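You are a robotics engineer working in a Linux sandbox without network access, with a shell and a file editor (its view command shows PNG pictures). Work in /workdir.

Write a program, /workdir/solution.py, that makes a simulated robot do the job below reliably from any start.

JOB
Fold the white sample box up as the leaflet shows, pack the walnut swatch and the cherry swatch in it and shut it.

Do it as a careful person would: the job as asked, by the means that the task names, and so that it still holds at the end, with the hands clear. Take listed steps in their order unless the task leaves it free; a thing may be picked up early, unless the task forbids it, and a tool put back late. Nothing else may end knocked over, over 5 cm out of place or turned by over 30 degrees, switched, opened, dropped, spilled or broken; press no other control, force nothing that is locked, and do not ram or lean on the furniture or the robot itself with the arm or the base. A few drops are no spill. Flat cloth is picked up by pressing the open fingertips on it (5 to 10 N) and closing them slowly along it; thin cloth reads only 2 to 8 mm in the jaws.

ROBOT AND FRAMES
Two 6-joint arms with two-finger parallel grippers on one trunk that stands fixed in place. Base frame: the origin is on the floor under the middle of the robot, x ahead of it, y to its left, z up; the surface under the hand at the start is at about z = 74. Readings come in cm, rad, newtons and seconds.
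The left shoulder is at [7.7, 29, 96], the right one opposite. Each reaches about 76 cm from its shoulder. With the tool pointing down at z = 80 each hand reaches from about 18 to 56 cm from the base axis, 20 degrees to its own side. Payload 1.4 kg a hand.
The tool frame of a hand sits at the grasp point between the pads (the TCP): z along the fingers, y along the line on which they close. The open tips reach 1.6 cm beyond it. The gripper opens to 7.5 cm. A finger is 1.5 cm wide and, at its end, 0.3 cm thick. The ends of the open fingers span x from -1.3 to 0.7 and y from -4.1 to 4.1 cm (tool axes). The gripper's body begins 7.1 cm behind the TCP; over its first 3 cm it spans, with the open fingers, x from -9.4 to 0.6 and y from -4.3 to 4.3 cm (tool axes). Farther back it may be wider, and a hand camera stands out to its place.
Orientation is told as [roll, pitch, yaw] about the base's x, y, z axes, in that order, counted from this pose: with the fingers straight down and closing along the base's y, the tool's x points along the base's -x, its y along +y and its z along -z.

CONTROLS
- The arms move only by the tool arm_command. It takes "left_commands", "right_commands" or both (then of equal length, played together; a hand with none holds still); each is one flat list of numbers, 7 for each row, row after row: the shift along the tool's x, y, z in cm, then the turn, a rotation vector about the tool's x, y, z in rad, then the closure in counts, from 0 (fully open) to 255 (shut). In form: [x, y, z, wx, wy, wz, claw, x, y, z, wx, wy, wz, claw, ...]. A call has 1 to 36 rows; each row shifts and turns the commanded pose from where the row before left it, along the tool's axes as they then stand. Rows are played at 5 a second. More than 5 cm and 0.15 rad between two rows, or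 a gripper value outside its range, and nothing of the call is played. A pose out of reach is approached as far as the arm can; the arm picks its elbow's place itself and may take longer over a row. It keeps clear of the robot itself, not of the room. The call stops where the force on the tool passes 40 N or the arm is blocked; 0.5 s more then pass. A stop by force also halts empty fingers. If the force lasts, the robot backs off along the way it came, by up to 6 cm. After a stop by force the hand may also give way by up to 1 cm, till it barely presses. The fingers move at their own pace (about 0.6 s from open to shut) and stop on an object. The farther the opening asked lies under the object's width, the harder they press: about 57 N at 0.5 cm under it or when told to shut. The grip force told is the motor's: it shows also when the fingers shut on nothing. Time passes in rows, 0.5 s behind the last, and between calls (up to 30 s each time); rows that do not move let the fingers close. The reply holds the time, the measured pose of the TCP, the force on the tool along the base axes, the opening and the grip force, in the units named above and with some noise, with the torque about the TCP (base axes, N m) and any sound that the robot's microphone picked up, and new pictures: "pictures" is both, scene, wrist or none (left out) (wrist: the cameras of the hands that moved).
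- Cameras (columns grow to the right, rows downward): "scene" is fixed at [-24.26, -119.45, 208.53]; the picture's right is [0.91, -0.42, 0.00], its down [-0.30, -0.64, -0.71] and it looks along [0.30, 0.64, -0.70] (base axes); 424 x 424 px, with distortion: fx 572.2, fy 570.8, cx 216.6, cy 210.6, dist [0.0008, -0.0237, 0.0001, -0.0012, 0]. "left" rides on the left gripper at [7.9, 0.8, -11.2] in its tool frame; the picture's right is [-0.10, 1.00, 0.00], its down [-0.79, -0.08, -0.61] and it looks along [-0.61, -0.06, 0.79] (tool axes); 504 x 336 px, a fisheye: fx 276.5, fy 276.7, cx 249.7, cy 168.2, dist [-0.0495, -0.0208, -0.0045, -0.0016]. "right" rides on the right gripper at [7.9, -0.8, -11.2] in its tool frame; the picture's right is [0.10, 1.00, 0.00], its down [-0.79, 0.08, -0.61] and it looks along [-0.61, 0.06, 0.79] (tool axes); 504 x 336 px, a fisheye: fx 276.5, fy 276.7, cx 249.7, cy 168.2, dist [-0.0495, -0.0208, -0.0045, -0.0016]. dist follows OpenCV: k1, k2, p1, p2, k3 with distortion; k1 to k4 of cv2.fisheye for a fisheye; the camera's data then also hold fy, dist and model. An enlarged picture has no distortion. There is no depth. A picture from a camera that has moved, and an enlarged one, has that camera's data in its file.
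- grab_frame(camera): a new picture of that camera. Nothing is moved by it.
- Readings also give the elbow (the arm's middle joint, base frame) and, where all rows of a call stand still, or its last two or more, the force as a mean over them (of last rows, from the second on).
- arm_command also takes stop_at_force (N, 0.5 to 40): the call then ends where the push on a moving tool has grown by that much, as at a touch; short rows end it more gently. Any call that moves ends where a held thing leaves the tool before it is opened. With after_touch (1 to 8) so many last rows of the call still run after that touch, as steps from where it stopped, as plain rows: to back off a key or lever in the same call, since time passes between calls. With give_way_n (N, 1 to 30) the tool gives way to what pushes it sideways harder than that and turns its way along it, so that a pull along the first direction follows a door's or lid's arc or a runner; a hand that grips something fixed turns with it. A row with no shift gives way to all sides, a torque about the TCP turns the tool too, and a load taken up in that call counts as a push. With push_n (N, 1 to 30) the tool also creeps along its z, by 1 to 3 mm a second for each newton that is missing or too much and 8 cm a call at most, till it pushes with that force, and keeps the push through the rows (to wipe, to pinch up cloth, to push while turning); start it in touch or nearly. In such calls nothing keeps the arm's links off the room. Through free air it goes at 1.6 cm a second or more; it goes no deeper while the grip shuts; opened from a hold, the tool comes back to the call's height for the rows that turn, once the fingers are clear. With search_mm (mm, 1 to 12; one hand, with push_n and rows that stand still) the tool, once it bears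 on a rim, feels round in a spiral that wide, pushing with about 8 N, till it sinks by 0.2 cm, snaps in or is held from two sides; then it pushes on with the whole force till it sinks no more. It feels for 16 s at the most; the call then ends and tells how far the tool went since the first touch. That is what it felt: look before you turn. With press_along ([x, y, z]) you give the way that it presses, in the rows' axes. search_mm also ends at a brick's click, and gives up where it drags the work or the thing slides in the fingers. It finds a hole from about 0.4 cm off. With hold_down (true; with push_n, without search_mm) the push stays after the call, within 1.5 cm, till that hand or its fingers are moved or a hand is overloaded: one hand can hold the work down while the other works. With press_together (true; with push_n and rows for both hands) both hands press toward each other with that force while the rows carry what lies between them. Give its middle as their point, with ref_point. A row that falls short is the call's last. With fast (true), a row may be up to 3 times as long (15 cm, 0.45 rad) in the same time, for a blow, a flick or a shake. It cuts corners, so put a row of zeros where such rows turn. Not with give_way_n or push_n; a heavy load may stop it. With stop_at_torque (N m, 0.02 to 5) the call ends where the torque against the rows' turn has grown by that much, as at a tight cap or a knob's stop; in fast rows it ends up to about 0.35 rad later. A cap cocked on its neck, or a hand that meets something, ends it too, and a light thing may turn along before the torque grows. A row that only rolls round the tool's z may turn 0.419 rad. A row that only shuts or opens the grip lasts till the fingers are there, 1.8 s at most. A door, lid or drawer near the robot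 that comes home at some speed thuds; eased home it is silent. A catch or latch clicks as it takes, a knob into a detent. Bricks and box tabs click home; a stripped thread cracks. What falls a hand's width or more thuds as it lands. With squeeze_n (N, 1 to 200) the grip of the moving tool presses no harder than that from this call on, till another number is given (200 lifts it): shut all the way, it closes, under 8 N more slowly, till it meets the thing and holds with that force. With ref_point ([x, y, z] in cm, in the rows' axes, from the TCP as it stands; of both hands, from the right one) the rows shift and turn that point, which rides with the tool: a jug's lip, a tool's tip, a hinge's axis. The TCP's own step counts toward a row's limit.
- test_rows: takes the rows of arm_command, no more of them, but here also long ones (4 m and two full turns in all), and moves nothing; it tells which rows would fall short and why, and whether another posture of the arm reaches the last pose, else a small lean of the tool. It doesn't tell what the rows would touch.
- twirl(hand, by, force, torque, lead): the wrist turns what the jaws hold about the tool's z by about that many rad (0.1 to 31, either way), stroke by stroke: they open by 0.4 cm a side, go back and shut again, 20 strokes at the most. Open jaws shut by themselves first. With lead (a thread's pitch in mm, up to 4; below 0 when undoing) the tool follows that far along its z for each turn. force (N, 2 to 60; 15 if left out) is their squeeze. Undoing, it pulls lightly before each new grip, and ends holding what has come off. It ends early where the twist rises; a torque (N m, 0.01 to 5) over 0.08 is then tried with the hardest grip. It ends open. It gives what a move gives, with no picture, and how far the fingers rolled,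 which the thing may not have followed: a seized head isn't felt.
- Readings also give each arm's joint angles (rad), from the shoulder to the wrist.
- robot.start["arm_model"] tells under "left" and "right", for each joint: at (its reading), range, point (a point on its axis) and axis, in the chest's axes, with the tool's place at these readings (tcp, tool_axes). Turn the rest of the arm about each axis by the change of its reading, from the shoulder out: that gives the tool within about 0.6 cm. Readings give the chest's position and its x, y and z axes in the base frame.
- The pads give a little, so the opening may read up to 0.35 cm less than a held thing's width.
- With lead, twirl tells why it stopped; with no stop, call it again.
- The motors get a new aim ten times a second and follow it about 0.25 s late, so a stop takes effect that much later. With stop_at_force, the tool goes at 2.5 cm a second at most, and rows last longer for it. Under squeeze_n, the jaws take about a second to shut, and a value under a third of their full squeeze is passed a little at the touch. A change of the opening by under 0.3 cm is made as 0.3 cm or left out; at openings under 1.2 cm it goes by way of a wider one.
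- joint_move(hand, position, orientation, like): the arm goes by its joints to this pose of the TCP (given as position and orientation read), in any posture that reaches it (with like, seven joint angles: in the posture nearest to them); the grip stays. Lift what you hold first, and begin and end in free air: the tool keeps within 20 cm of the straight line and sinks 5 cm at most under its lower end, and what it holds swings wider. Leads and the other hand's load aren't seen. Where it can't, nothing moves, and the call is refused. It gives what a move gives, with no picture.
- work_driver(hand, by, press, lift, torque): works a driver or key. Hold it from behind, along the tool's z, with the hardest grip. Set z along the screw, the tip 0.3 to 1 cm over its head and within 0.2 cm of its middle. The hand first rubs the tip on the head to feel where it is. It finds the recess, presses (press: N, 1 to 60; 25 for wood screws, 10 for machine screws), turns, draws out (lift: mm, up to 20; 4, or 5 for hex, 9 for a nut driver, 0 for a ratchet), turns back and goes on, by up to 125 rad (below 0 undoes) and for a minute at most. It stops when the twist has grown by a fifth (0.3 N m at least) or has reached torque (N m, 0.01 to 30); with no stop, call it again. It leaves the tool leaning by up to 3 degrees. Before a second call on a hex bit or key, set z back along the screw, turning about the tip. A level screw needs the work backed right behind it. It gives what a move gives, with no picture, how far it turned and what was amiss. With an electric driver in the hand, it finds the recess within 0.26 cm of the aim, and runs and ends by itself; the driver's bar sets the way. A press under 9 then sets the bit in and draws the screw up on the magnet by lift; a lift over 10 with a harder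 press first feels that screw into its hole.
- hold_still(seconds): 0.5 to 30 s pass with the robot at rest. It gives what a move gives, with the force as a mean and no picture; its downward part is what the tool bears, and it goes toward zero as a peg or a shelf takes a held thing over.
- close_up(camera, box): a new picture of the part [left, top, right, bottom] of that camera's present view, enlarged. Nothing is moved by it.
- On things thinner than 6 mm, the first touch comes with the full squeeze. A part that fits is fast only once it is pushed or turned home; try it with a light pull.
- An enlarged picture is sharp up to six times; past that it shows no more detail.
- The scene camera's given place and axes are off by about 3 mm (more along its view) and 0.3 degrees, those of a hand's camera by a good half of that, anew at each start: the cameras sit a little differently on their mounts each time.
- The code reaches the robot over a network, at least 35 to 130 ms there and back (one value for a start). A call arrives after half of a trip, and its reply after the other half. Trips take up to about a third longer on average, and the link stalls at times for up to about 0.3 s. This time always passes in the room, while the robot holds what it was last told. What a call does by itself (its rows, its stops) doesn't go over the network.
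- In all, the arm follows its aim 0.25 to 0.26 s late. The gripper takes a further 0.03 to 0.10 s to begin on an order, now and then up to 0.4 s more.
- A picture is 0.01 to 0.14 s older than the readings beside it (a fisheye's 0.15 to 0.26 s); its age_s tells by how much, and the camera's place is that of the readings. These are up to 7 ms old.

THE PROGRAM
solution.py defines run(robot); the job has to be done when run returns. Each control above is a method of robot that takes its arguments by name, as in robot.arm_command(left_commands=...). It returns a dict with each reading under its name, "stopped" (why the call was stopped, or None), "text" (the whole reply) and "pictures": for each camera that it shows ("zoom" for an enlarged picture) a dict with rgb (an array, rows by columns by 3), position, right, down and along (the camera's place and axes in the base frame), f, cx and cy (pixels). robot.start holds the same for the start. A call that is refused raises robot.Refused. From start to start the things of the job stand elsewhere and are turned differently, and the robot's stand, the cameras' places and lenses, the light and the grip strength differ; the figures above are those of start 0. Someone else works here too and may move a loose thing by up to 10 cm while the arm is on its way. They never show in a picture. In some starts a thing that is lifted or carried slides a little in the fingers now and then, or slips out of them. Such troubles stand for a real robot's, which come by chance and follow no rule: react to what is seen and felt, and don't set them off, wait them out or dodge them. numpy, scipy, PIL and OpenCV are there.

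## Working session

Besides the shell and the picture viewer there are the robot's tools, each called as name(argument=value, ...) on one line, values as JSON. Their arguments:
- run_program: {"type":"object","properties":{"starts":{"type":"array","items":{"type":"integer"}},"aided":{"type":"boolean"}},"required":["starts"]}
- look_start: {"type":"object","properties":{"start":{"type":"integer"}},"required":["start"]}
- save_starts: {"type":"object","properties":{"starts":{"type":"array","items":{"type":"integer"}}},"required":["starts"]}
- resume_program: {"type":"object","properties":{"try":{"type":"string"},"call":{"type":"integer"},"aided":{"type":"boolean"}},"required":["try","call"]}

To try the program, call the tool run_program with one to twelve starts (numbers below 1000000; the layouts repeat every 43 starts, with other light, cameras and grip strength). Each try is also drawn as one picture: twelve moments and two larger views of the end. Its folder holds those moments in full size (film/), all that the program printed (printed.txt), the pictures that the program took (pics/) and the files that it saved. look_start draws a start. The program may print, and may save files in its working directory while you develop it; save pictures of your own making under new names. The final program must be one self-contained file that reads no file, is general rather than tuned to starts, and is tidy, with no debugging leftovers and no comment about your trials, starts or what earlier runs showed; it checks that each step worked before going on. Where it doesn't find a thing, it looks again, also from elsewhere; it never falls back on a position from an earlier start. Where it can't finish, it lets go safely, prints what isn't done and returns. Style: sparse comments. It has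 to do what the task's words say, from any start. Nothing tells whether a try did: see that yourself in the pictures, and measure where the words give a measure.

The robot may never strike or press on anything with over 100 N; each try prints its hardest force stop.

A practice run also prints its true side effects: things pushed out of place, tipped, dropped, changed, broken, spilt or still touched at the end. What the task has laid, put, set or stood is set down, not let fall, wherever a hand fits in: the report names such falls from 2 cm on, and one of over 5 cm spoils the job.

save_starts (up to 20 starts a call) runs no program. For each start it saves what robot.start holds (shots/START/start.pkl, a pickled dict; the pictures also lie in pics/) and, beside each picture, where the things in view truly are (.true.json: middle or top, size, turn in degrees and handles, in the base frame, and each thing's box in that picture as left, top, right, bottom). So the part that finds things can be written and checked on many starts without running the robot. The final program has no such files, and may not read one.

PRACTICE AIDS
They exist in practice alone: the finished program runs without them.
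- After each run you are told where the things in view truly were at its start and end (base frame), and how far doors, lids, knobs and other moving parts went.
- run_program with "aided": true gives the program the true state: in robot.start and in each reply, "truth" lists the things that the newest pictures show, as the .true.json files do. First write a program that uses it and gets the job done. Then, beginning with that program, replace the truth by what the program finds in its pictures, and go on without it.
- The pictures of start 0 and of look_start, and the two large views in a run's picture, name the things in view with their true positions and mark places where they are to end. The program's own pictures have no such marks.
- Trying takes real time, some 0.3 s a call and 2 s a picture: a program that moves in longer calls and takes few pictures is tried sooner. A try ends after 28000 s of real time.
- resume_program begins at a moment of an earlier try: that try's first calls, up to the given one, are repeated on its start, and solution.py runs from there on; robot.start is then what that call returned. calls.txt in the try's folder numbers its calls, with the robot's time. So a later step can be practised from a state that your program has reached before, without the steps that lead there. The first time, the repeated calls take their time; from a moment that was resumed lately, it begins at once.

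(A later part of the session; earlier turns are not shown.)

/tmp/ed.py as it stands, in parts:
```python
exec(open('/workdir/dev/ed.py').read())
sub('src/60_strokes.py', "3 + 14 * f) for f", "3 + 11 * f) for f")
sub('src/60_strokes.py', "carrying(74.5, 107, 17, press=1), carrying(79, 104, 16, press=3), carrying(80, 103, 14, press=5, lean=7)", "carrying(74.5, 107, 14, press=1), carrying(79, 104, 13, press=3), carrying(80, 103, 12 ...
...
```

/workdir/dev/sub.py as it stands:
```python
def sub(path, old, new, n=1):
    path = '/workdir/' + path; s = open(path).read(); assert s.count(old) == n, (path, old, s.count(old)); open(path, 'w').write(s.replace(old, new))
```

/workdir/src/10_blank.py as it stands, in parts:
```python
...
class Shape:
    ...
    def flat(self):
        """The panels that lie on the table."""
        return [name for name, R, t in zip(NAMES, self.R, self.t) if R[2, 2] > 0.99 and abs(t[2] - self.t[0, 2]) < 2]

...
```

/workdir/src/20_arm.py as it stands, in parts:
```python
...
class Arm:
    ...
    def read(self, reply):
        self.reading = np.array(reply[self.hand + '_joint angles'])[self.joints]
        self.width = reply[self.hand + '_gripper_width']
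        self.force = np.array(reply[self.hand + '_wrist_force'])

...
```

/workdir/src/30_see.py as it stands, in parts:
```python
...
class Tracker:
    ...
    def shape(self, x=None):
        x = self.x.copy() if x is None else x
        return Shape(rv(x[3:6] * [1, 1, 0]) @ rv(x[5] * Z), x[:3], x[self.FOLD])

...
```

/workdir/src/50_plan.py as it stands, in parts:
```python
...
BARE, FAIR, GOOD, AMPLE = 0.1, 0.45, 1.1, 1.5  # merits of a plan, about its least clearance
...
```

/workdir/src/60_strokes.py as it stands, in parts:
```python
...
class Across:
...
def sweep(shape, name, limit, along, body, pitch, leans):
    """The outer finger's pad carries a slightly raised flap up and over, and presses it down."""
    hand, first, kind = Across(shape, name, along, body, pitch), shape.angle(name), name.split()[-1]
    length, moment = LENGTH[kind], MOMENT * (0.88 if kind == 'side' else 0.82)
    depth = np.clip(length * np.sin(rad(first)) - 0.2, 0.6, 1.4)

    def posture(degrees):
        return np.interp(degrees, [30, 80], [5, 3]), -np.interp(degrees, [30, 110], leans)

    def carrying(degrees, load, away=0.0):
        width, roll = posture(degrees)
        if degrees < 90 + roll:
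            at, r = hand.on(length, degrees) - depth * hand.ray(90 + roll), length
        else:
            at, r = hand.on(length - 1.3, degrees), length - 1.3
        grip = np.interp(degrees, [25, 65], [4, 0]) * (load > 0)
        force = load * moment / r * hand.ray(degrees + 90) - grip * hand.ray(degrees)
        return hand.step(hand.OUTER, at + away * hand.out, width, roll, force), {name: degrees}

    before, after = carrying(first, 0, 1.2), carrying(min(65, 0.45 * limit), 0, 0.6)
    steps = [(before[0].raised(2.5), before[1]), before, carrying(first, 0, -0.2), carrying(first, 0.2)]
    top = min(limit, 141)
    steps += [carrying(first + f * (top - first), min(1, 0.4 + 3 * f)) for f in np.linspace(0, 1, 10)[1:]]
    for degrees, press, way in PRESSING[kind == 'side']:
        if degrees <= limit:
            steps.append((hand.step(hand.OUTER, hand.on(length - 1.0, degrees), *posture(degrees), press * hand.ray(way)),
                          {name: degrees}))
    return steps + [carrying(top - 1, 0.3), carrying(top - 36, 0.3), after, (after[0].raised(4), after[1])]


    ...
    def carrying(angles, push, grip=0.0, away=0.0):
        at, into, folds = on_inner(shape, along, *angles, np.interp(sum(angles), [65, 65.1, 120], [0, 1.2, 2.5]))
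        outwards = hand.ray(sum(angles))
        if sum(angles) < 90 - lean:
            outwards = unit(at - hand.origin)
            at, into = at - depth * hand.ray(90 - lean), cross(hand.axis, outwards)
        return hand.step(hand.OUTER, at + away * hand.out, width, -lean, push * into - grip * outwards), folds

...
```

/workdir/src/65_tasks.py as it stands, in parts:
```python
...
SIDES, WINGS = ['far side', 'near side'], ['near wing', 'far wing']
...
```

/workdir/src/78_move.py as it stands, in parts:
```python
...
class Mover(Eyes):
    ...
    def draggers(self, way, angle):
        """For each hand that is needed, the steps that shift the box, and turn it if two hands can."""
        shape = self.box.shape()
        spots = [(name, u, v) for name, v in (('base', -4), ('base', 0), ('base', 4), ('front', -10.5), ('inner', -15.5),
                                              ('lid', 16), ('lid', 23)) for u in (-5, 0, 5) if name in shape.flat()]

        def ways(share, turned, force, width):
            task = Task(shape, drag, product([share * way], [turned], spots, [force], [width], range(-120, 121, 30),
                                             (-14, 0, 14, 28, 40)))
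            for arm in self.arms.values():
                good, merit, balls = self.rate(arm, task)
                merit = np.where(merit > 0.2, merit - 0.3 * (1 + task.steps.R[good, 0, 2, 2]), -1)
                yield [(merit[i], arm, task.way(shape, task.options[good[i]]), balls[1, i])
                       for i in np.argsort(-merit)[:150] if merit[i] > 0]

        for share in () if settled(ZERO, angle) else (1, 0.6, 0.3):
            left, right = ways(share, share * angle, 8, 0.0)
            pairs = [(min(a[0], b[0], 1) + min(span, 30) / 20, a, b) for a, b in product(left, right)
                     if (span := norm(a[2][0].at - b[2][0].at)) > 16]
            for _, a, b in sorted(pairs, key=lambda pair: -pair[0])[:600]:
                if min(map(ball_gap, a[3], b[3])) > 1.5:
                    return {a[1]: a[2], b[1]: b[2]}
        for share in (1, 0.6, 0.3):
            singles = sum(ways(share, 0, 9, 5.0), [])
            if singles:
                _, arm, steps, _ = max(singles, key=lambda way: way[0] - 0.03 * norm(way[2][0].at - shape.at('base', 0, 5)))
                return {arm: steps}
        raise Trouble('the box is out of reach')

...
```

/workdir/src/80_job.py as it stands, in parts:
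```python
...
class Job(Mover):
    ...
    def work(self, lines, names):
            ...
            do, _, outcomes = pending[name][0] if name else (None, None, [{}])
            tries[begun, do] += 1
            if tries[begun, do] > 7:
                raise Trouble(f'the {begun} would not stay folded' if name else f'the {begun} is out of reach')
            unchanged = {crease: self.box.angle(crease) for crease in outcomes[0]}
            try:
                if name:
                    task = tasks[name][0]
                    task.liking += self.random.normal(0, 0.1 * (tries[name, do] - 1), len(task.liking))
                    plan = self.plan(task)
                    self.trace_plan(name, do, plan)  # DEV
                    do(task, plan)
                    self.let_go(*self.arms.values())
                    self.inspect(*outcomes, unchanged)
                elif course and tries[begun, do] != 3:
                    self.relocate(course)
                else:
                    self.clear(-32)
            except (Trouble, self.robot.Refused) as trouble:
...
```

```bash
cd /workdir && cat src/65_tasks.py && cat src/40_cell.py | head -150
```

```text
# Tasks: each stroke with the ways in which it may be done

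ALONG = {'inner': (-2.4, -1.2, 0, 1.2, 2.4), 'side': (-5.5, -3, 0, 3, 5.5), 'wing': (19.3, 21, 22.8, 24.5),
         'tuck': (-5.5, -3, 0, 3, 5.5)}
PITCHES = (-28, -14, 0, 14, 28)
FRONT, LID = ['front', 'top', 'inner'], ['back', 'lid', 'tuck']
SIDES, WINGS = ['far side', 'near side'], ['near wing', 'far wing']
EARS = ['near back ear', 'far back ear', 'near front ear', 'far front ear']


def upright(spot, force, width, yaw, lean, towards):
    return 0.5 * np.cos(rad(lean))


def pressing(shape, spots, force):
    """A hand holds the card down with both fingertips."""
    ways = product(spots, range(0, 360, 30), (-40, *PITCHES))
    task = Task(shape, press, [(spot, force, OPEN, yaw, pitch, yaw) for spot, yaw, pitch in ways], liking=upright)
    task.room -= 0.7
    return task


def leaning(shape, spots, force, towards):
    """A hand holds the card down with shut fingers while it leans out of the other one's way."""
    ways = product(spots, [force], [0.0], range(0, 360, 45), (20, 35), (towards - 35, towards, towards + 35))
    return Task(shape, press, ways, liking=upright)


def nipping(shape, name):
    along = ALONG[name.split()[-1]]
    return Task(shape, nip, product([name], along, (1, -1), PITCHES), [name],
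                lambda name, at, body, pitch: -abs(pitch) / 40 - abs(at - np.mean(along)) / 50)


def sweeping(shape, name, limit):
    kind, out = name.split()[-1], WAY[NAMES.index(name), 0]
    spots, force = {'side': ([('base', out * u, v) for u in (-5, -1.5) for v in (-6, -3, 0, 3, 6)], 25),
                    'wing': ([('lid', out * u, v) for u in (-5, -1.5) for v in (17, 19.5, 22, 25)], 20),
                    'tuck': ([('lid', u, v) for u in (-4.5, 0, 4.5) for v in (16, 18)], 20)}[kind]
    ways = product([name], [limit], ALONG[kind], (1, -1), PITCHES, ((12, 12), (12, 32), (24, 24)))
    return Task(shape, sweep, ways, [name], lambda *way: -abs(way[4]) / 50 - way[5][0] / 200, pressing(shape, spots, force))


def turning_in(shape, name):
    end, side = WAY[NAMES.index(name), 1], BLANK[name][0]
    ways = [(name, 1, lean) for lean in (5, 15, 24)] + [(name, -1, lean) for lean in (26, 30, 34)]
    return Task(shape, fold_ear, ways, [name, side], lambda name, body, lean: 0.2 * body - abs(lean - 20) / 100,
                pressing(shape, [('base', u, -end * v) for u in (-4, 0, 4) for v in (2, 6, 10)], 16))


def fronting(shape, stroke, *details):
    return Task(shape, stroke, product((-2.2, 0, 2.2), (1, -1), PITCHES, *zip(details)), FRONT + EARS[2:],
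                lambda along, body, pitch, *_: -abs(pitch) / 60 - abs(along) / 20,
                leaning(shape, [('base', 0, v) for v in (3, 5.5)], 25, -90))


def in_base(shape):
    return leaning(shape, [('base', u, v) for u in (-4, 0, 4) for v in (-2, 1.5)], 14, 90)


def lifting(shape):
    return Task(shape, lift_lid, product(WINGS, (1, -1), (0, 8, 16)), WINGS, helper=in_base(shape))


def swinging(shape, home):
    helper = in_base(shape)
    if home:
        helper = Task(shape.folded({'back': 90, 'lid': 62}), tuck_in, product((-3, 0, 3), (1, -1), PITCHES), FRONT + LID,
                      lambda along, body, pitch: -abs(pitch) / 40 - abs(along) / 10, nearest=5)
    return Task(shape, swing_lid, product((-3, 0, 3), range(-90, 91, 30), (48, 55), [home]), LID,
                lambda along, yaw, lean, home: lean / 50 - abs(along) / 20, helper)


def locking(shape):
    return Task(shape, lock_front, product((-2.2, 0, 2.2), (1, -1), PITCHES), FRONT + EARS[2:],
                lambda along, body, pitch: -abs(pitch - 10) / 40 - abs(along) / 10)


def closing(shape):
    return Task(shape, press_lid, product((-3, 0, 3), (1, -1), PITCHES), FRONT + LID,
                lambda along, body, pitch: -abs(pitch) / 40 - abs(along) / 10)


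def carrying(shape, swatch, goals):
    """Goals are (pose, height of the floor, height of the approach), the best first."""
    leans = [(0, 0), *product((12, 24, 36), [0]), (12, 180), (24, 180), *product((10,), (-90, 90)),
             *product((18,), (-135, -45, 45, 135))]

    def liking(swatch, goal, body, flip, along, lean):
        rank = [goal is other for other in goals].index(True)
        return -lean[0] / 40 - abs(lean[0] * np.sin(rad(lean[1]))) / 15 - abs(along) / 5 - rank / 20
    return Task(shape, carry, product([swatch], goals, (0, 180), (0, 180), (0, -2.5, 2.5), leans), liking=liking)


# Moving and looking

TABLE = 74.0
WIDE, NARROW = [20, 0, 484, 335], [90, 0, 410, 20]  # parts of a hand camera's picture


class Cell:
    """The robot with what it knows of the table."""

    def __init__(self, robot):
        self.robot, self.reply = robot, robot.start
        self.arms = {hand: Arm(robot.start, hand) for hand in HANDS}
        self.box = Tracker(TABLE)
        self.things, self.swatches, self.contents, self.top, self.view = {}, [], {}, None, None
        self.clicks, self.doubts = 0, []
        self.random = np.random.default_rng(0)

    @property
    def table(self):
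        return self.box.x[2]

    def inland(self, points):
        """How far points lie within the table's edges; under the robot these cannot be seen."""
        start, _, _, out = self.top
        return (dot(start, out) - np.maximum(points[..., :2], [20, -np.inf]) @ out.T).min(-1)

    def shapes(self):
        """The box as it is believed to be, and as it may be instead."""
        shape = self.box.shape()
        return [shape] + [other for other in map(shape.folded, self.doubts) if other.differs(shape)]

    def other(self, arm):
        return self.arms['right' if arm.hand == 'left' else 'left']

    def take(self, reply):
        self.reply = reply
        self.clicks += sum(line.count('click') for line in reply['text'].splitlines() if line.startswith('heard'))
        for arm in self.arms.values():
            arm.read(reply)

    def rows(self, arm, path, pace):
        """Rows, with the aim after each, for a path of (joint angles, opening or None)."""
        rows, aim, (p, R), claw = [], arm.aim, arm.aim_pose, arm.claw
        for goal, width in path:
            goal, start, first = goal - arm.offset, aim, claw
            last = claw if width is None else 255 * np.clip(1 - width / OPEN, 0, 1)
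            ends = [arm.fk(start + f * (goal - start))[:2] for f in np.linspace(0, 1, 5)]
            length = max(max(norm(b[0] - a[0]) / pace, norm(rvec(a[1].T @ b[1])) / min(0.13, pace / 20))
                         for a, b in zip(ends, ends[1:]))
            n = max(1, int(np.ceil(4 * length)))
            for f in np.arange(1, n + 1) / n:
                aim, claw = start + f * (goal - start), first + f * (last - first)
                to, To = arm.fk(aim)[:2]
                rows.append(([*R.T @ (to - p), *rvec(R.T @ To), round(claw)], aim, (to, To)))
                p, R = to, To
        return rows

    def play(self, paths, pace=4.0, wait=0, touch=False, **options):
        """Move the arms along their paths together; False if the robot stopped on the way. They go on if card has
        only slipped from between the fingers, and once more, slowly, if a touch that was meant came too hard."""
        rows = {arm: self.rows(arm, path, pace) for arm, path in paths.items()}
        n = max(map(len, rows.values())) + wait
        for r in rows.values():
            r += [([0] * 6 + r[-1][0][6:], *r[-1][1:])] * (n - len(r))
        for i in range(0, n, 36):
            commands = {a.hand + '_commands': [float(x) for row in r[i:i + 36] for x in row[0]] for a, r in rows.items()}
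            self.take(self.robot.arm_command(**commands, **options))
            for arm, r in rows.items():
                row, arm.aim, arm.aim_pose = r[i:i + 36][-1]
                arm.claw = row[6]
            if self.reply['stopped'] or 'out of reach' in self.reply['text']:
                stop = re.search(r'row (\d+).*(left the tool|passed its limit)', self.reply['text'])
                holds = {arm: [(arm.aim + arm.offset, None)] for arm in self.arms.values() if arm.holding and arm not in rows}
                for arm in self.arms.values() if self.reply['stopped'] else rows:
                    arm.aim, arm.aim_pose, arm.adrift = arm.reading, read_pose(self.reply, arm.hand), True
                slipped = stop and stop[2] == 'left the tool'
                if not (slipped or stop and touch) or any(len(arm.load) for arm in rows):
                    return False
                if holds and not self.play(holds, pace=1.2, touch=True):
                    return False
                rest = {arm: [(aim + arm.offset, OPEN * (1 - row[6] / 255)) for row, aim, _ in r[i + int(stop[1]) - 1:]]
                        for arm, r in rows.items()}
                return self.play(rest, pace if slipped else 1, touch=touch and slipped, **options)
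        return True

    def move(self, paths, **options):
        if not self.play(paths, **options):
            raise Trouble('an arm was stopped')

    def resume(self, arm):
        """After a stop the commanded pose is not known exactly; a joint move in free air sets it anew."""
        p, R = arm.aim_pose
        if arm.adrift or norm(p - read_pose(self.reply, arm.hand)[0]) > 3:
            angles = Rotation.from_matrix(R @ down()).as_euler('xyz')
            with suppress(self.robot.Refused):
                self.take(self.robot.joint_move(hand=arm.hand, position=p.tolist(), orientation=angles.tolist(),
                                                like=list(self.reply[arm.hand + '_joint angles'])))
                arm.adrift = False

    def grip(self, arm, width, wait=2, **options):
        self.move({arm: [(arm.aim + arm.offset, width)]}, wait=wait, **options)

    def room(self, arm, q, width=None, other=None):
        """Clearance of an arm from the robot itself and from the things that stay where they are."""
        balls = arm.balls(q, width)
        gaps = [own_gap(balls), *(block_gap(balls, *block) for block in self.things.values())]
        return np.min(gaps + ([] if other is None else [ball_gap(balls, other)]), 0) - 0.5

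    def other_balls(self, arm):
        other = self.other(arm)
        return np.vstack([other.balls(other.q), other.balls(other.aim + other.offset)])

    def route(self, arm, goal, width, caution):
        """A path in joint space whose clearance grows away from its ends by caution cm a rad, or None."""
        shapes, other, start = self.shapes(), self.other_balls(arm), arm.aim + arm.offset

        def gap(q):
            balls = np.vstack([arm.balls(q, w) for w in {round(arm.width), round(width)}])
            return min(self.room(arm, q, max(width, arm.width), other) + 1, *(shape.gap(balls) for shape in shapes),
                       (balls[:, 2] - balls[:, 3]).min() - self.table)

        ends = [(q, gap(q) - 0.2, min(arm.margin(q) - 0.001, 0.05)) for q in (start, goal)]

        def slack(q):
            if arm.margin(q) < min(m for _, _, m in ends):
                return -1
            return gap(q) - min(2.0, *(g + caution * norm(q - end) for end, g, _ in ends))

        def free(a, b):
            length, gone = norm((b - a) * [55, 55, 45, 28, 24, 12]) + 1e-6, 0
            while gone < length:
                s = slack(a + (b - a) * gone / length)
                if s < 0:
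                    return False
                gone += max(0.7, s + 0.7)
            return slack(b) >= 0

        def raised(q, height):
            p, R = arm.fk(q)[:2]
            return arm.ik(p + height * Z, R)

        if free(start, goal):
            return [goal]
        trees = [[(start, None)], [(goal, None)]]
        seeds = [(k, raised(q, h)) for h in (4, 8, 14) for k, q in enumerate((start, goal))]
        for i in range(250):
            k, q = seeds[i] if i < len(seeds) else (i % 2, None)
            if q is None:
                q = start + self.random.random() * (goal - start) + self.random.normal(0, 0.15 + i / 600, 6)
            near = min(trees[k], key=lambda n: norm(n[0] - q))
```

```bash
cd /workdir && cat src/50_plan.py && cat src/70_hands.py
```

```text
# Planning

BARE, FAIR, GOOD, AMPLE = 0.1, 0.45, 1.1, 1.5  # merits of a plan, about its least clearance
OUTLINE = CORNERS + [42, 44, 49, 50, 53, 54, 55, 57]
FEET = [('base', u, v) for u in (-8, 8) for v in (-7, 7)] + [('lid', u, v) for u in (-6, 6) for v in (15, 25)]


def card_room(steps, shapes, touched):
    """Clearance of the hand from the table and from the raised panels; its fingers may meet the touched ones."""
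    balls = hand_at(steps.tcp, steps.R, steps.width)
    room = (balls[..., 2] - balls[..., 3] - shapes[0].t[0, 2])[..., HAND[:, 2] < -2].min((1, 2)) * 2
    for k, shape in shapes.items():
        here, flat = balls[:, k % balls.shape[1]], shape.flat()
        room = np.minimum(room, np.minimum(shape.gap(here[:, ~FINGERS], flat),
                                           shape.gap(here[:, FINGERS], flat + list(touched)) + 0.5))
    return room


def apart(worker, helpers, firm):
    """Gap between a working arm and each helping one; a rough pass leaves the likeliest for a fine one."""
    rough = ball_gap(helpers[0][:, OUTLINE], worker[0, 1::3][:, OUTLINE].reshape(-1, 4))
    near, gaps = np.argsort(-np.minimum(rough - 1.5, firm) - 0.01 * rough)[:20], np.full(len(rough), -1.0)
    gaps[near] = np.min([ball_gap(b[near], a[::-2].reshape(-1, 4)) for a, b in zip(worker, helpers)], 0) - 0.8
    return gaps


class Task:
    """The ways of doing one stroke. stroke(shape, *option) gives its steps and the creases' angles at each.

    The other hand does the helper's task meanwhile, and comes nearest at that task's step numbered nearest.
    """

    def __init__(self, shape, stroke, options, touched=(), liking=lambda *option: 0, helper=None, nearest=0):
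        self.stroke, self.options, self.helper, self.nearest = stroke, list(options), helper, nearest
        strokes = [stroke(shape, *option) for option in self.options]
        shapes = {k: shape.folded(folds) for k, (_, folds) in enumerate(strokes[0]) if folds is not None}
        self.steps = Step(*(np.array([[step[i] for step, _ in s] for s in strokes], float) for i in range(6)))
        self.room = card_room(self.steps, shapes, touched)
        self.liking = np.array([liking(*option) for option in self.options], float)
        if helper:
            room = card_room(Step(*(a[:, :1] for a in helper.steps)), shapes, ())
            helper.room = np.minimum(helper.room, room)

    def way(self, shape, option):
        return [step for step, _ in self.stroke(shape, *option)]


Plan = namedtuple('Plan', 'merit arm option help')


class Planner(Cell):

    def rate(self, arm, task, R=np.eye(3), t=ZERO):
        """The ways that this arm can take, their merits, and its balls as they stand and as they are commanded."""
        good = np.flatnonzero(task.room > 0)
        steps = Step(*(a[good] for a in task.steps)).moved(R, t)
        q, aim = arm.solve(steps)
        merit = np.minimum(task.room[good], 10 * np.minimum(arm.margin(q), arm.margin(aim)).min(1) - 0.3)
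        good, q, aim, width, merit = (a[merit > 0] for a in (good, q, aim, steps.width, merit))
        (p, R), (to, To) = arm.fk(q)[:2], arm.fk(aim)[:2]
        twist = np.arccos(np.minimum((np.sum(R * To, (2, 3)) - 1) / 2, 1))
        strain = np.maximum(norm(to - p, axis=2) / 11.5, twist / 0.35)
        balls = np.stack([arm.balls(q, width), arm.balls(aim, width)])
        room = [8 * (1 - strain), own_gap(balls).min(0) - 0.5]
        room += [block_gap(balls[0], *block) - 0.3 for block in self.things.values()]
        return good, np.minimum(np.min(room, (0, 2), initial=AMPLE), merit), balls

    def plan(self, task, R=np.eye(3), t=ZERO, least=0, enough=np.inf):
        """The best way to do a task, were the box first moved by (R, t)."""
        best, score, helper = Plan(-1, None, None, None), -np.inf, task.helper
        for arm in self.arms.values():
            good, merit, balls = self.rate(arm, task, R, t)
            if helper and merit.max(initial=0) > least:
                ways, firm, bodies = self.rate(self.other(arm), helper, R, t)
                if not len(ways):
                    continue
            for i in np.argsort(-worth(merit, task.liking[good]))[:16]:
                value, liking, option = merit[i], task.liking[good[i]], None
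                if value > least and worth(value, liking) > score and helper:
                    both = np.minimum(firm, apart(balls[:, i], bodies[:, :, helper.nearest], firm))
                    j = np.argmax(worth(both, helper.liking[ways]))
                    value, option = min(value, both[j]), helper.options[ways[j]]
                if value > least and worth(value, liking) > score:
                    best, score = Plan(value, arm, task.options[good[i]], option), worth(value, liking)
                if best.merit > enough:
                    return best
        return best

    def stands(self, shape, R, t):
        """Room that the box would have on the table, were it moved by (R, t)."""
        feet = np.array([shape.at(*foot) for foot in FEET if foot[0] in shape.flat()]) @ R.T + t
        rim = with_radii(shape.edge(RIM, 0 * RIM)[0] @ R.T + t, 0)
        blocks = [PLATFORM, TRUNK] + [block for thing, block in self.things.items() if thing not in self.contents]
        return min(self.inland(feet).min(), *(block_gap(rim, *block) for block in blocks))

    def ease(self, tasks, least, R=np.eye(3), t=ZERO, enough=GOOD):
        """The merit of the hardest of these tasks, or 0 if it is below least."""
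        for task in tasks:
            enough = min(enough, self.plan(task, R, t, least, enough).merit)
            if enough < least:
                return 0
        return enough

    def sure_ease(self, tasks, least, centre, way, angle):
        """As ease, for a move of the box that may end a little off."""
        merit = self.ease(tasks, least, *motion(centre, way, angle))
        for x, y, slip in ((1, 1, -3.5), (1, -1, 3.5), (-1, 1, 3.5), (-1, -1, -3.5)):
            if merit > max(least, 0.35):
                merit = 0.35 + self.ease(tasks, max(least - 0.35, BARE), *motion(centre, way + [x, y, 0], angle + slip),
                                         merit - 0.35)
        return merit * (merit > least)

    def course(self, way, angle):
        """Moves from where the box is, the last one given, between which it can be slid straight; None if there are none."""
        shape, goal = self.box.shape(), np.array([*way[:2], angle])
        least = min(self.stands(shape, np.eye(3), ZERO) - 0.3, 0.8)

        def free(a, b):
            return all(self.stands(shape, *motion(shape.t[0], move * [1, 1, 0], move[2])) > least
                       for move in np.linspace(a, b, 3 + int(norm((b - a) * [1, 1, 0.3]) / 3))[1:-1])

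        if free(ZERO, goal):
            return [goal]
        for via in sorted(product((0, 0.5, 1), repeat=3), key=np.std):
            if free(via * goal, via * goal) and free(ZERO, via * goal) and free(via * goal, goal):
                return [via * goal, goal]

    def moves(self, notch, step, reach, room):
        """Shifts and turns that take the box to where it has room, with their costs, the smallest first."""
        shape, (*_, yaw) = self.box.shape(), self.box.pose
        turns = (np.arange(-45, 76, notch) - yaw + 180) % 360 - 180 if 'lid' in shape.flat() else [0]
        moves = [(np.array([x, y, self.table]) - shape.t[0], angle)
                 for x, y, angle in product(np.arange(25., 50, step), np.arange(-reach, reach + 1, 4.), turns)]
        for cost, way, angle in sorted(((norm(w) / 25 + abs(a) / 50, w, a) for w, a in moves), key=lambda move: move[0]):
            if not settled(way, angle) and self.stands(shape, *motion(shape.t[0], way, angle)) > room:
                yield cost, way, angle

    def best_move(self, lines):
        """The name of a line of tasks and the course of a small move of the box that brings it well within reach,
        and other lines too if it can."""
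        centre, bonus = self.box.shape().t[0], 0.5 * (len(lines) > 1)
        best, score, ease = (next(iter(lines)), []), -np.inf, 0
        for grid, name in product(((15, 2, 22, 1.5), (7.5, 1, 30, 0.6)), lines):
            for cost, way, angle in self.moves(*grid):
                if bonus - cost < score:
                    break
                merit = self.sure_ease(lines[name], max(BARE, GOOD + (score + cost - bonus) / 2.5), centre, way, angle)
                if merit and (course := self.course(way, angle)):
                    more = any(self.ease(lines[other], 0.7, *motion(centre, way, angle), 0.7) for other in lines if other != name)
                    if (value := 2.5 * (merit - GOOD) - cost + bonus * more) > score:
                        best, score, ease = (name, course), value, merit
            if ease > FAIR:
                break
        return best


def settled(way, angle):
    return norm(way) < 1 and abs(angle) < 3.5


def worth(merit, liking):
    return merit + liking + 3 * np.minimum(merit - 0.6, 0)


def motion(centre, way, angle):
    R = turn(Z, angle)
    return R, centre + way - R @ centre


# Carrying strokes out

class Hands(Planner):

    def go(self, arm, steps, **options):
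        self.move({arm: arm.path(steps)}, touch=any(step.force.any() for step in steps), **options)

    def go_shut(self, arm, steps, **options):
        """The fingers squeeze what they hold, whatever the steps' openings."""
        self.go(arm, [step._replace(width=0.0) for step in steps], **options)

    def near(self, arm, step, within=0.2):
        """Go to a step close by in free air, and learn how the arm sags there."""
        for _ in range(4):
            self.go(arm, [step], wait=1)
            arm.sag += np.clip(arm.solve(step)[0] - arm.q, -0.02, 0.02)
            self.trace(arm, step, step.at - arm.where(step.point))  # DEV
            if norm(arm.where(step.point) - step.at) < within:
                break

    def reach(self, arm, step, wait=1):
        """Bring a hand to a step through free air; the other hand makes way if it has to."""
        q, other = arm.solve(step)[0], self.other(arm)
        way = np.linspace(arm.q, q, 8)
        if not other.holding and ball_gap(arm.balls(way, step.width), self.other_balls(arm)).min() < 2:
            self.park(other)
        self.travel(arm, q, None if len(arm.load) else step.width, wait)

    def park(self, arm):
        q = arm.ik(np.array([29, 42 * arm.side, 91.0]), down(0))
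        if norm(q - arm.q) > 0.1:
            self.travel(arm, q, wait=0)

    def let_go(self, *arms):
        paths = {}
        for arm in arms:
            if arm.holding:
                step, arm.holding = arm.holding._replace(at=arm.where(arm.holding.point)), None
                paths[arm] = [(arm.solve(step.raised(height))[0], None) for height in (0, 0, 2.5)]
        if paths:
            self.play(paths, pace=3)

    def withdraw(self):
        """Let go of everything where it is, setting a carried thing down first, and lift both hands."""
        for arm in sorted(self.arms.values(), key=lambda arm: -arm.where()[2]):
            here = Step(arm.where(), arm.fk(arm.q)[1], TIP, min(arm.width + 1, OPEN))
            if len(arm.load) and arm.width > 1:
                here = here._replace(at=np.array([*here.at[:2], self.table + 0.3]))
                self.play({arm: [(arm.solve(here)[0], None)]}, pace=1.5, wait=1)
                here = here._replace(at=arm.where())
            arm.holding, arm.load = None, arm.load[:0]
            self.play({arm: [(arm.solve(here)[0], None), (arm.solve(here)[0], here.width)]}, wait=2, squeeze_n=200)
            if here.at[2] < self.table + 9:
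                self.play({arm: [(arm.solve(here.raised(self.table + 10 - here.at[2]))[0], None)]}, pace=2, wait=1)
            self.resume(arm)

    def follow(self, strokes, gain=0.7, pace=2.5, tries=1):
        """Take steps one by one, adding to their loads what the last ones turned out to lack.
        With more tries, a step is repeated till the card has given way."""
        extra = {arm: 0 for arm in strokes}
        for steps in zip(*strokes.values()):
            for _ in range(tries):
                self.move({arm: arm.path([step], extra[arm]) for arm, step in zip(strokes, steps)}, pace=pace, touch=True)
                short = []
                for arm, step in zip(strokes, steps):
                    lag = step.at - arm.where(step.point)
                    self.trace(arm, step, lag)  # DEV
                    short.append(lag @ unit(step.force))
                    if step.force[2] < -6 and lag[2] < 0.5:
                        step = step._replace(at=step.at - lag[2] * Z)
                    extra[arm] = 0.7 * extra[arm] + gain * (arm.solve(step)[0] - arm.q)
                    strain = norm(arm.fk(arm.q + extra[arm])[0] - arm.fk(arm.q)[0])
                    extra[arm] *= 4 / max(strain, 4)
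                if short[0] < 0.45:
                    break
            if short[0] > 2.2:
                raise Trouble('the card does not give way')
```

```bash
cd /workdir && cat dev/radial.py && export OMP_NUM_THREADS=1 OPENBLAS_NUM_THREADS=1 && timeout 300 python3 - < dev/radial.py | head -60
```

```text
import glob, re, sys, numpy as np
from collections import defaultdict
np.set_printoptions(precision=1, suppress=True, linewidth=170)
G=defaultdict(list)
for p in sorted(sum((glob.glob('runs/%s/log.txt'%g) for g in sys.argv[1:]),[])):
    cur=None; T={}
    for l in open(p,errors='ignore'):
        m=re.match(r'#(\d+) (\w+) (.*?): (left|right) (.*) merit',l)
        if m:
            cur=dict(name=m[3],hand=m[4],leans=m[5][m[5].rindex('('):-1],rows=[]) if m[2]=='CARRY_OVER' and ('wing' in m[3] or 'side' in m[3]) else None
        m=re.match(r'      #\d+ (\w) at \[(.*?)\] lag \[(.*?)\] F \[(.*?)\] ff \[(.*?)\]',l)
        if m:
            T.update({k:int(v) for k,v in re.findall(r'\b(NW|FW|NS|FS)=(-?\d+)',l)})
            if cur and m[1]==cur['hand'][0]:
                at,lag,F,ff=(np.array(m[i].split(),float) for i in (2,3,4,5))
                s=1 if 'far' in cur['name'] else -1; c=9.2 if 'wing' in cur['name'] else 9.65
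                k=cur['name'][0].upper()+cur['name'].split()[1][0].upper()
                pl=complex(s*(at+lag)[0]-c,(at+lag)[2]-0.15); ac=complex(s*at[0]-c,at[2]-0.15)
                if ff.any(): cur['rows'].append((np.degrees(np.angle(pl))%360,abs(ac)-abs(pl),T.get(k,0)))
        if re.match(r'#\d+ = ',l) and cur:
            r=np.array(cur['rows'])
            if len(r)>10 and r[:,2].max()>95:
                r[:,0]=np.maximum.accumulate(np.where(r[:,0]>300,0,r[:,0]))
                A=[80,95,110,125,140,155]
                G[cur['name'],cur['hand'],cur['leans']].append([*np.interp(A,r[:,0],r[:,1]),*(np.interp(A,r[:,0],r[:,2])-A),r[:,2].max()])
            cur=None
for k,v in sorted(G.items()):
    v=np.array(v); ok=v[:,-1]>140
    print(k,len(v),'bad',(~ok).sum()); print('    dr mean',v[ok,:6].mean(0),'max',v[ok,:6].max(0),'min',v[ok,:6].min(0),' dang',v[ok,6:12].mean(0).round())
```

```bash
cd /workdir && ls runs | sed 's/_start.*//' | uniq | tail -12 | tr '\n' ' '; export OMP_NUM_THREADS=1 OPENBLAS_NUM_THREADS=1 && timeout 300 python3 - '07[6-9]_*' '08*' < dev/radial.py | head -60
```

```text
074 075 076 077 078 079 080 081 082 083 084 085 ('far side', 'left', '(12, 12)') 4 bad 0
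    dr mean [0.3 0.4 0.3 0.2 0.2 0.1] max [0.5 0.5 0.3 0.3 0.3 0.2] min [ 0.1  0.3  0.1  0.1  0.1 -0.2]  dang [ 3. -0.  2.  2. -4. -8.]
('far side', 'left', '(12, 32)') 13 bad 0
    dr mean [ 0.2  0.1  0.1  0.1 -0.  -0.2] max [0.5 0.3 0.4 0.3 0.2 0. ] min [-0.  -0.1 -0.4 -0.5 -0.6 -0.8]  dang [-6. -2.  3.  7. -5. -6.]
('far side', 'left', '(24, 24)') 1 bad 0
    dr mean [0.1 0.2 0.4 0.4 0.3 0.3] max [0.1 0.2 0.4 0.4 0.3 0.3] min [0.1 0.2 0.4 0.4 0.3 0.3]  dang [ -7. -10.  -2.  -1.  -4.  -7.]
('far side', 'right', '(12, 12)') 3 bad 0
    dr mean [0.3 0.1 0.  0.1 0.  0. ] max [0.7 0.2 0.1 0.2 0.1 0.1] min [ 0.1  0.1 -0.1  0.1  0.  -0. ]  dang [ 3.  2. -1.  2. -6. -7.]
('far side', 'right', '(12, 32)') 18 bad 0
    dr mean [ 0.2  0.2  0.1 -0.1 -0.2 -0.4] max [ 0.7  0.3  0.4  0.4  0.3 -0. ] min [-0.4 -0.3 -0.3 -1.  -1.  -1.1]  dang [-2. -1.  0.  2. -6. -9.]
('far side', 'right', '(24, 24)') 1 bad 0
    dr mean [0.4 0.4 0.3 0.1 0.  0. ] max [0.4 0.4 0.3 0.1 0.  0. ] min [0.4 0.4 0.3 0.1 0.  0. ]  dang [ 2.  1.  2.  1. -4. -9.]
('far wing', 'left', '(12, 12)') 1 bad 0
    dr mean [ 0.4  0.1  0.1  0.1 -0.  -0.2] max [ 0.4  0.1  0.1  0.1 -0.  -0.2] min [ 0.4  0.1  0.1  0.1 -0.  -0.2]  dang [ 4. -6. -9.  7. 11. 11.]
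('far wing', 'left', '(12, 32)') 23 bad 0
    dr mean [ 0.4  0.1  0.1  0.1  0.1 -0.1] max [0.8 0.5 0.4 0.4 0.4 0.2] min [ 0.  -0.1 -0.1 -0.6 -0.6 -0.9]  dang [-3. -5.  5.  9.  2.  6.]
('far wing', 'left', '(24, 24)') 3 bad 0
    dr mean [0.3 0.3 0.3 0.3 0.4 0.2] max [0.3 0.3 0.4 0.4 0.4 0.3] min [0.2 0.2 0.3 0.3 0.3 0.1]  dang [-4. -4.  3.  8.  7.  3.]
('near side', 'left', '(12, 12)') 17 bad 0
    dr mean [0.4 0.4 0.4 0.4 0.3 0.2] max [0.7 0.8 0.7 0.8 0.8 0.6] min [ 0.1  0.   0.1  0.1  0.1 -0.2]  dang [14. 11.  9.  6. -2. -4.]
('near side', 'right', '(12, 12)') 23 bad 0
    dr mean [0.4 0.5 0.5 0.5 0.3 0.2] max [0.8 0.9 0.9 0.7 0.6 0.6] min [ 0.1  0.1  0.2  0.2 -0.9 -1. ]  dang [12. 10.  7.  4. -3. -6.]
('near wing', 'left', '(12, 32)') 14 bad 6
    dr mean [ 0.3  0.4  0.1 -0.2 -0.3 -0.5] max [0.7 1.1 1.  0.5 0.3 0. ] min [-0.  -0.2 -0.4 -0.8 -0.8 -1.1]  dang [14.  9.  2. -3.  1.  8.]
('near wing', 'right', '(12, 12)') 4 bad 0
    dr mean [0.5 0.6 0.6 0.6 0.2 0. ] max [0.7 0.8 0.8 0.7 0.7 0.4] min [ 0.3  0.4  0.4  0.5 -0.6 -0.7]  dang [18. 15. 10.  5. -0.  2.]
('near wing', 'right', '(12, 32)') 11 bad 1
    dr mean [ 0.5  0.4  0.1 -0.4 -0.3 -0.4] max [0.9 1.  0.4 0.3 0.4 0.2] min [-0.  -0.2 -0.3 -0.8 -0.9 -0.9]  dang [ 10.   3.  -6. -14. -10.   0.]
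('near wing', 'right', '(24, 24)') 6 bad 0
    dr mean [ 0.4  0.5  0.5  0.1  0.  -0.2] max [0.7 0.8 0.7 0.5 0.5 0.4] min [ 0.1  0.2  0.3 -0.5 -0.7 -1.1]  dang [  5.   3.  -1.  -7. -10.  -4.]
```

```bash
cd /workdir && python3 - <<'EOF'
exec(open('/workdir/dev/ed.py').read())
sub('src/78_move.py', """        spots = [(name, u, v) for name, v in (('base', -4), ('base', 0), ('base', 4), ('front', -10.5), ('inner', -15.5),
                                              ('lid', 16), ('lid', 23)) for u in (-5, 0, 5) if name in shape.flat()]
""", """        rows = ('base', -4), ('base', 0), ('base', 4), ('front', -10.5), ('inner', -15.5), ('lid', 16), ('lid', 23)
        spots = [(name, u, v) for (name, v), u in product(rows, (-5, 0, 5))
                 if name in shape.flat() and (name != 'lid' or u == 0 or WINGS[u > 0] in shape.flat())]
""")
sub('src/60_strokes.py', """    steps += [carrying(first + f * (top - first), min(1, 0.4 + 3 * f)) for f in np.linspace(0, 1, 10)[1:]]
""", """    steps += [carrying(first + f * (top - first), min(1, 0.4 + 3 * f, f * (top - first) / (first + 3)))
              for f in np.linspace(0, 1, 10)[1:]]
""")
sub('src/80_job.py', """                    task.liking += self.random.normal(0, 0.1 * (tries[name, do] - 1), len(task.liking))
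                    plan = self.plan(task)
""", """                    plan = self.varied(task, 0.1 * (tries[name, do] - 1))
""")
sub('src/50_plan.py', """    def stands(self, shape, R, t):
""", """    def varied(self, task, whim):
        \"\"\"The best way to do a task or, with some whim, another that is nearly as good.\"\"\"
        best = self.plan(task)
        if not whim:
            return best
        task.liking += self.random.normal(0, whim, len(task.liking))
        other = self.plan(task, least=0.7 * min(best.merit, FAIR))
        return other if other.arm else best

    def stands(self, shape, R, t):
""")
EOF
grep -n "'near wing'\|'far wing'" src/10_blank.py | head; grep -n "def flat" -A6 src/10_blank.py; cat dev/dbg.py | head -90; ls -d runs/*/st | tail -30
```

```text
111:    def flat(self):
112-        """The panels that lie on the table."""
113-        return [name for name, R, t in zip(NAMES, self.R, self.t) if R[2, 2] > 0.99 and abs(t[2] - self.t[0, 2]) < 2]
114-
115-    def axes(self, name):
116-        return self.R[NAMES.index(name)]
117-
import pickle, os, sys, time, io
np.set_printoptions(precision=2, suppress=True, linewidth=170)
SHORT = {'left side': 'near side', 'right side': 'far side', 'left front ear': 'near front ear', 'right front ear': 'far front ear',
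         'left back ear': 'near back ear', 'right back ear': 'far back ear', 'front wall': 'front', 'wall top': 'top', 'inner wall': 'inner',
         'back wall': 'back', 'lid': 'lid', 'lid flap': 'tuck', 'left lid wing': 'near wing', 'right lid wing': 'far wing'}
ABBR = {n: ''.join(w[0] for w in n.split()).upper() if ' ' in n else n for n in NAMES}
def truth(rep): return {t['name'].replace('white sample box ', ''): t for t in rep.get('truth', [])}
def true_angles(rep): return {SHORT[n]: t['now'] for n, t in truth(rep).items() if n in SHORT}
def log(*a):
    with open('log.txt', 'a') as f: print(*a, file=f)
class Counted:
    def __init__(s, robot, n=0): s.r = robot; s.n = n; s.start = robot.start; s.Refused = robot.Refused
    def __getattr__(s, k):
        f = getattr(s.r, k)
        def g(*a, **kw):
            s.n += 1
            try: rep = f(*a, **kw)
            except s.Refused as e: log('   !! #%d REFUSED' % s.n, k, str(e)[:200]); raise
            if k != 'close_up':
                odd = [l for l in rep['text'].split('\n') if not l.startswith(('time_s', 'left_', 'right_', 'chest', 'left joints', 'right joints', 'stops so far', 'head pan'))]
                if odd: log('   !! #%d' % s.n, k, ' | '.join(odd)[:300])
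            return rep
        return g
class Pk(pickle.Pickler):
    def persistent_id(s, o):
        if isinstance(o, type) and globals().get(o.__name__) is o and o.__name__ not in ('Counter', 'Rotation'): return o.__name__
        if isinstance(o, Counted): return 'ROBOT'
class Un(pickle.Unpickler):
    def persistent_load(s, n): return globals().get(n)
def dumps(o): b = io.BytesIO(); Pk(b).dump(o); return b.getvalue()
def load_all(path):
    out = []
    with open(path, 'rb') as f:
        while f.peek(1): out.append(Un(f).load())
    return out
def local(c, p): s = c.box.shape(); return s.R[0].T @ (p - s.t[0])
def draw(view, box):
    box.place(view, box.x); im = view.rgb[..., ::-1].copy(); shape = box.shape()
    idx, P, uv, n = view.borders(shape); off, st = view.edges(uv, n, np.full(len(uv), 2.0))
    for p, s in zip(uv, st): cv2.circle(im, tuple(int(v * 16) for v in p), 14, (0, 200, 0) if s > 0.25 else (0, 0, 255), -1, cv2.LINE_AA, 4)
    return im
def revive(rec):
    """A view from a dumped record."""
    v = View(dict(rec['pic'], rgb=cv2.imdecode(rec['png'], 1)), rec['balls']); v.arm, v.q, v.mount = rec['arm'], rec['q'], rec['mount']; return v
class Dev(Job):
    verbose = 1; T = {}; dump = True
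    def take(c, reply):
        Job.take(c, reply); c.T = c.T | true_angles(reply)
    def snap(c, arm, box=WIDE):
        view = Job.snap(c, arm, box); o = c.other(arm); p, R = read_pose(c.reply, arm.hand); M = R @ view.mount[1]
        view.rec = dict(n=c.robot.n, png=cv2.imencode('.png', view.rgb)[1], arm=deepcopy(arm), q=view.q, mount=view.mount, balls=o.balls(o.q)[len(HAND):], box=deepcopy(c.box), truth=truth(c.reply), T=c.T,
                        pic=dict(f=view.f, cx=view.centre[0], cy=view.centre[1], position=p + R @ view.mount[0], right=M[:, 0], down=M[:, 1], along=M[:, 2]))
        return view
    def save(c, view, **more):
        if c.dump:
            with open('looks.pkl', 'ab') as f: f.write(dumps(view.rec | more))
    def err(c, box):
        t = truth(c.reply).get('white sample box')
        if not t: return '(%.1f %.1f %.0f)' % tuple(box.pose) + ' '.join('%s=%.0f' % (ABBR[k], box.angle(k)) for k in NAMES if abs(box.angle(k)) > 3 and not 86 < box.angle(k) < 94)
        e = box.pose - [*t['centre'][:2], t['yaw']]
        return 'err(%.1f %.1f %.0f) ' % (e[0], e[1], (e[2] + 180) % 360 - 180) + ' '.join('%s=%.0f/%.0f' % (ABBR[k], box.angle(k), v) for k, v in c.T.items() if abs(box.angle(k) - v) > 3)
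    def trace_look(c, view, box, guesses):
        c.save(view, guesses=guesses, got=box); name = next(iter(guesses[0]), None)
        log('  #%d look %s %d/%d%s' % (c.robot.n, view.arm.hand[0], box.found, box.missed, '' if sound(box) else ' UNSOUND'), c.err(box))
    def trace_inspect(c, views, fits, scores, names):
        box = fits[0]; c.save(views[0], got=box, doubts=c.doubts); c.save(views[1], got=box, narrow=True)
        log('  #%d NARROW%s' % (c.robot.n, '' if sound(box) else ' UNSOUND'), ABBR[names[0]], np.round([box.angle(n) for n in names]), 'true', np.round([c.T.get(n, np.nan) for n in names]), 'eye', local(c, views[1].eye).round(),
            ' '.join('%d/%d%s' % (f.found, f.missed, '*' * int(f.shape().differs(box.shape()))) for f in fits[:4]))
    def trace_survey(c, views, pose, merit):
        for v in views: c.save(v, survey=True)
        log('survey', c.box.pose, c.err(c.box), 'z %.2f' % c.table, 'leaflet', pose, '%.2f' % merit, 'table', c.top[0].min(0), c.top[0].max(0), [deg(a.offset).round(1) for a in c.arms.values()])
        for k, t in truth(c.robot.start).items():
            if 'swatch' in k or 'leaflet' in k: log('   true', k, t['centre'], t['yaw'])
    def trace_spot(c, view, pose, merit):
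        ts = [t for k, t in truth(c.reply).items() if 'swatch' in k]; t = min(ts, key=lambda t: norm(t['centre'][:2] - pose[:2]), default=None)
        log('  #%d spot' % view.rec['n'], pose, '%.2f' % merit, t and (t['name'][:3], t['centre'], t['yaw'], t['tilt']))
    def trace_move(c, goal): log('#%d MOVE' % c.robot.n, c.box.pose, '->', goal)
    def trace_trouble(c, e): log('#%d TROUBLE' % c.robot.n, repr(e), c.state())
    def trace_plan(c, name, do, plan):
        log('#%d %s %s: %s %s merit %.2f help %s' % (c.robot.n, do.__name__.upper(), name, plan.arm.hand, plan.option, plan.merit, plan.help))
    def state(c):
        t = truth(c.reply).get('white sample box')
        return 't=%.0f ' % c.reply['time_s'] + ' '.join('%s=%.0f' % (ABBR[k], c.T[k]) for k in NAMES if k in c.T and abs(c.T[k]) > 1.5) + ' ' + str(t and (*t['centre'], t['yaw'], t['tilt']))
    def trace_done(c):
        log('#%d = %s' % (c.robot.n, c.state()), '| est', c.err(c.box))
        if c.dump:
            os.makedirs('st', exist_ok=True); open('st/%d.pkl' % c.robot.n, 'wb').write(dumps({k: v for k, v in c.__dict__.items() if k != 'view'} | {'n': c.robot.n}))
    def trace(c, arm, step, lag):
        if not c.verbose: return
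        B = c.box.shape().R[0]; _, _, pts, ax = arm.fk(arm.q); at = arm.where(step.point); W = np.array([70, 130, 100, 10, 10, 10]); t = truth(c.reply).get('white sample box')
runs/077_start49/st
runs/077_start50/st
runs/077_start51/st
runs/077_start53/st
runs/077_start55/st
runs/077_start56/st
runs/077_start58/st
runs/077_start59/st
runs/077_start86/st
runs/079_start44/st
runs/080_start44/st
runs/081_start44/st
runs/082_start44/st
runs/083_start103/st
runs/083_start104/st
runs/083_start106/st
runs/083_start108/st
runs/083_start109/st
runs/083_start111/st
runs/083_start112/st
runs/083_start113/st
runs/083_start115/st
runs/083_start119/st
runs/083_start87/st
runs/083_start93/st
runs/085_start138/st
runs/085_start181/st
runs/085_start224/st
runs/085_start267/st
runs/085_start95/st
```

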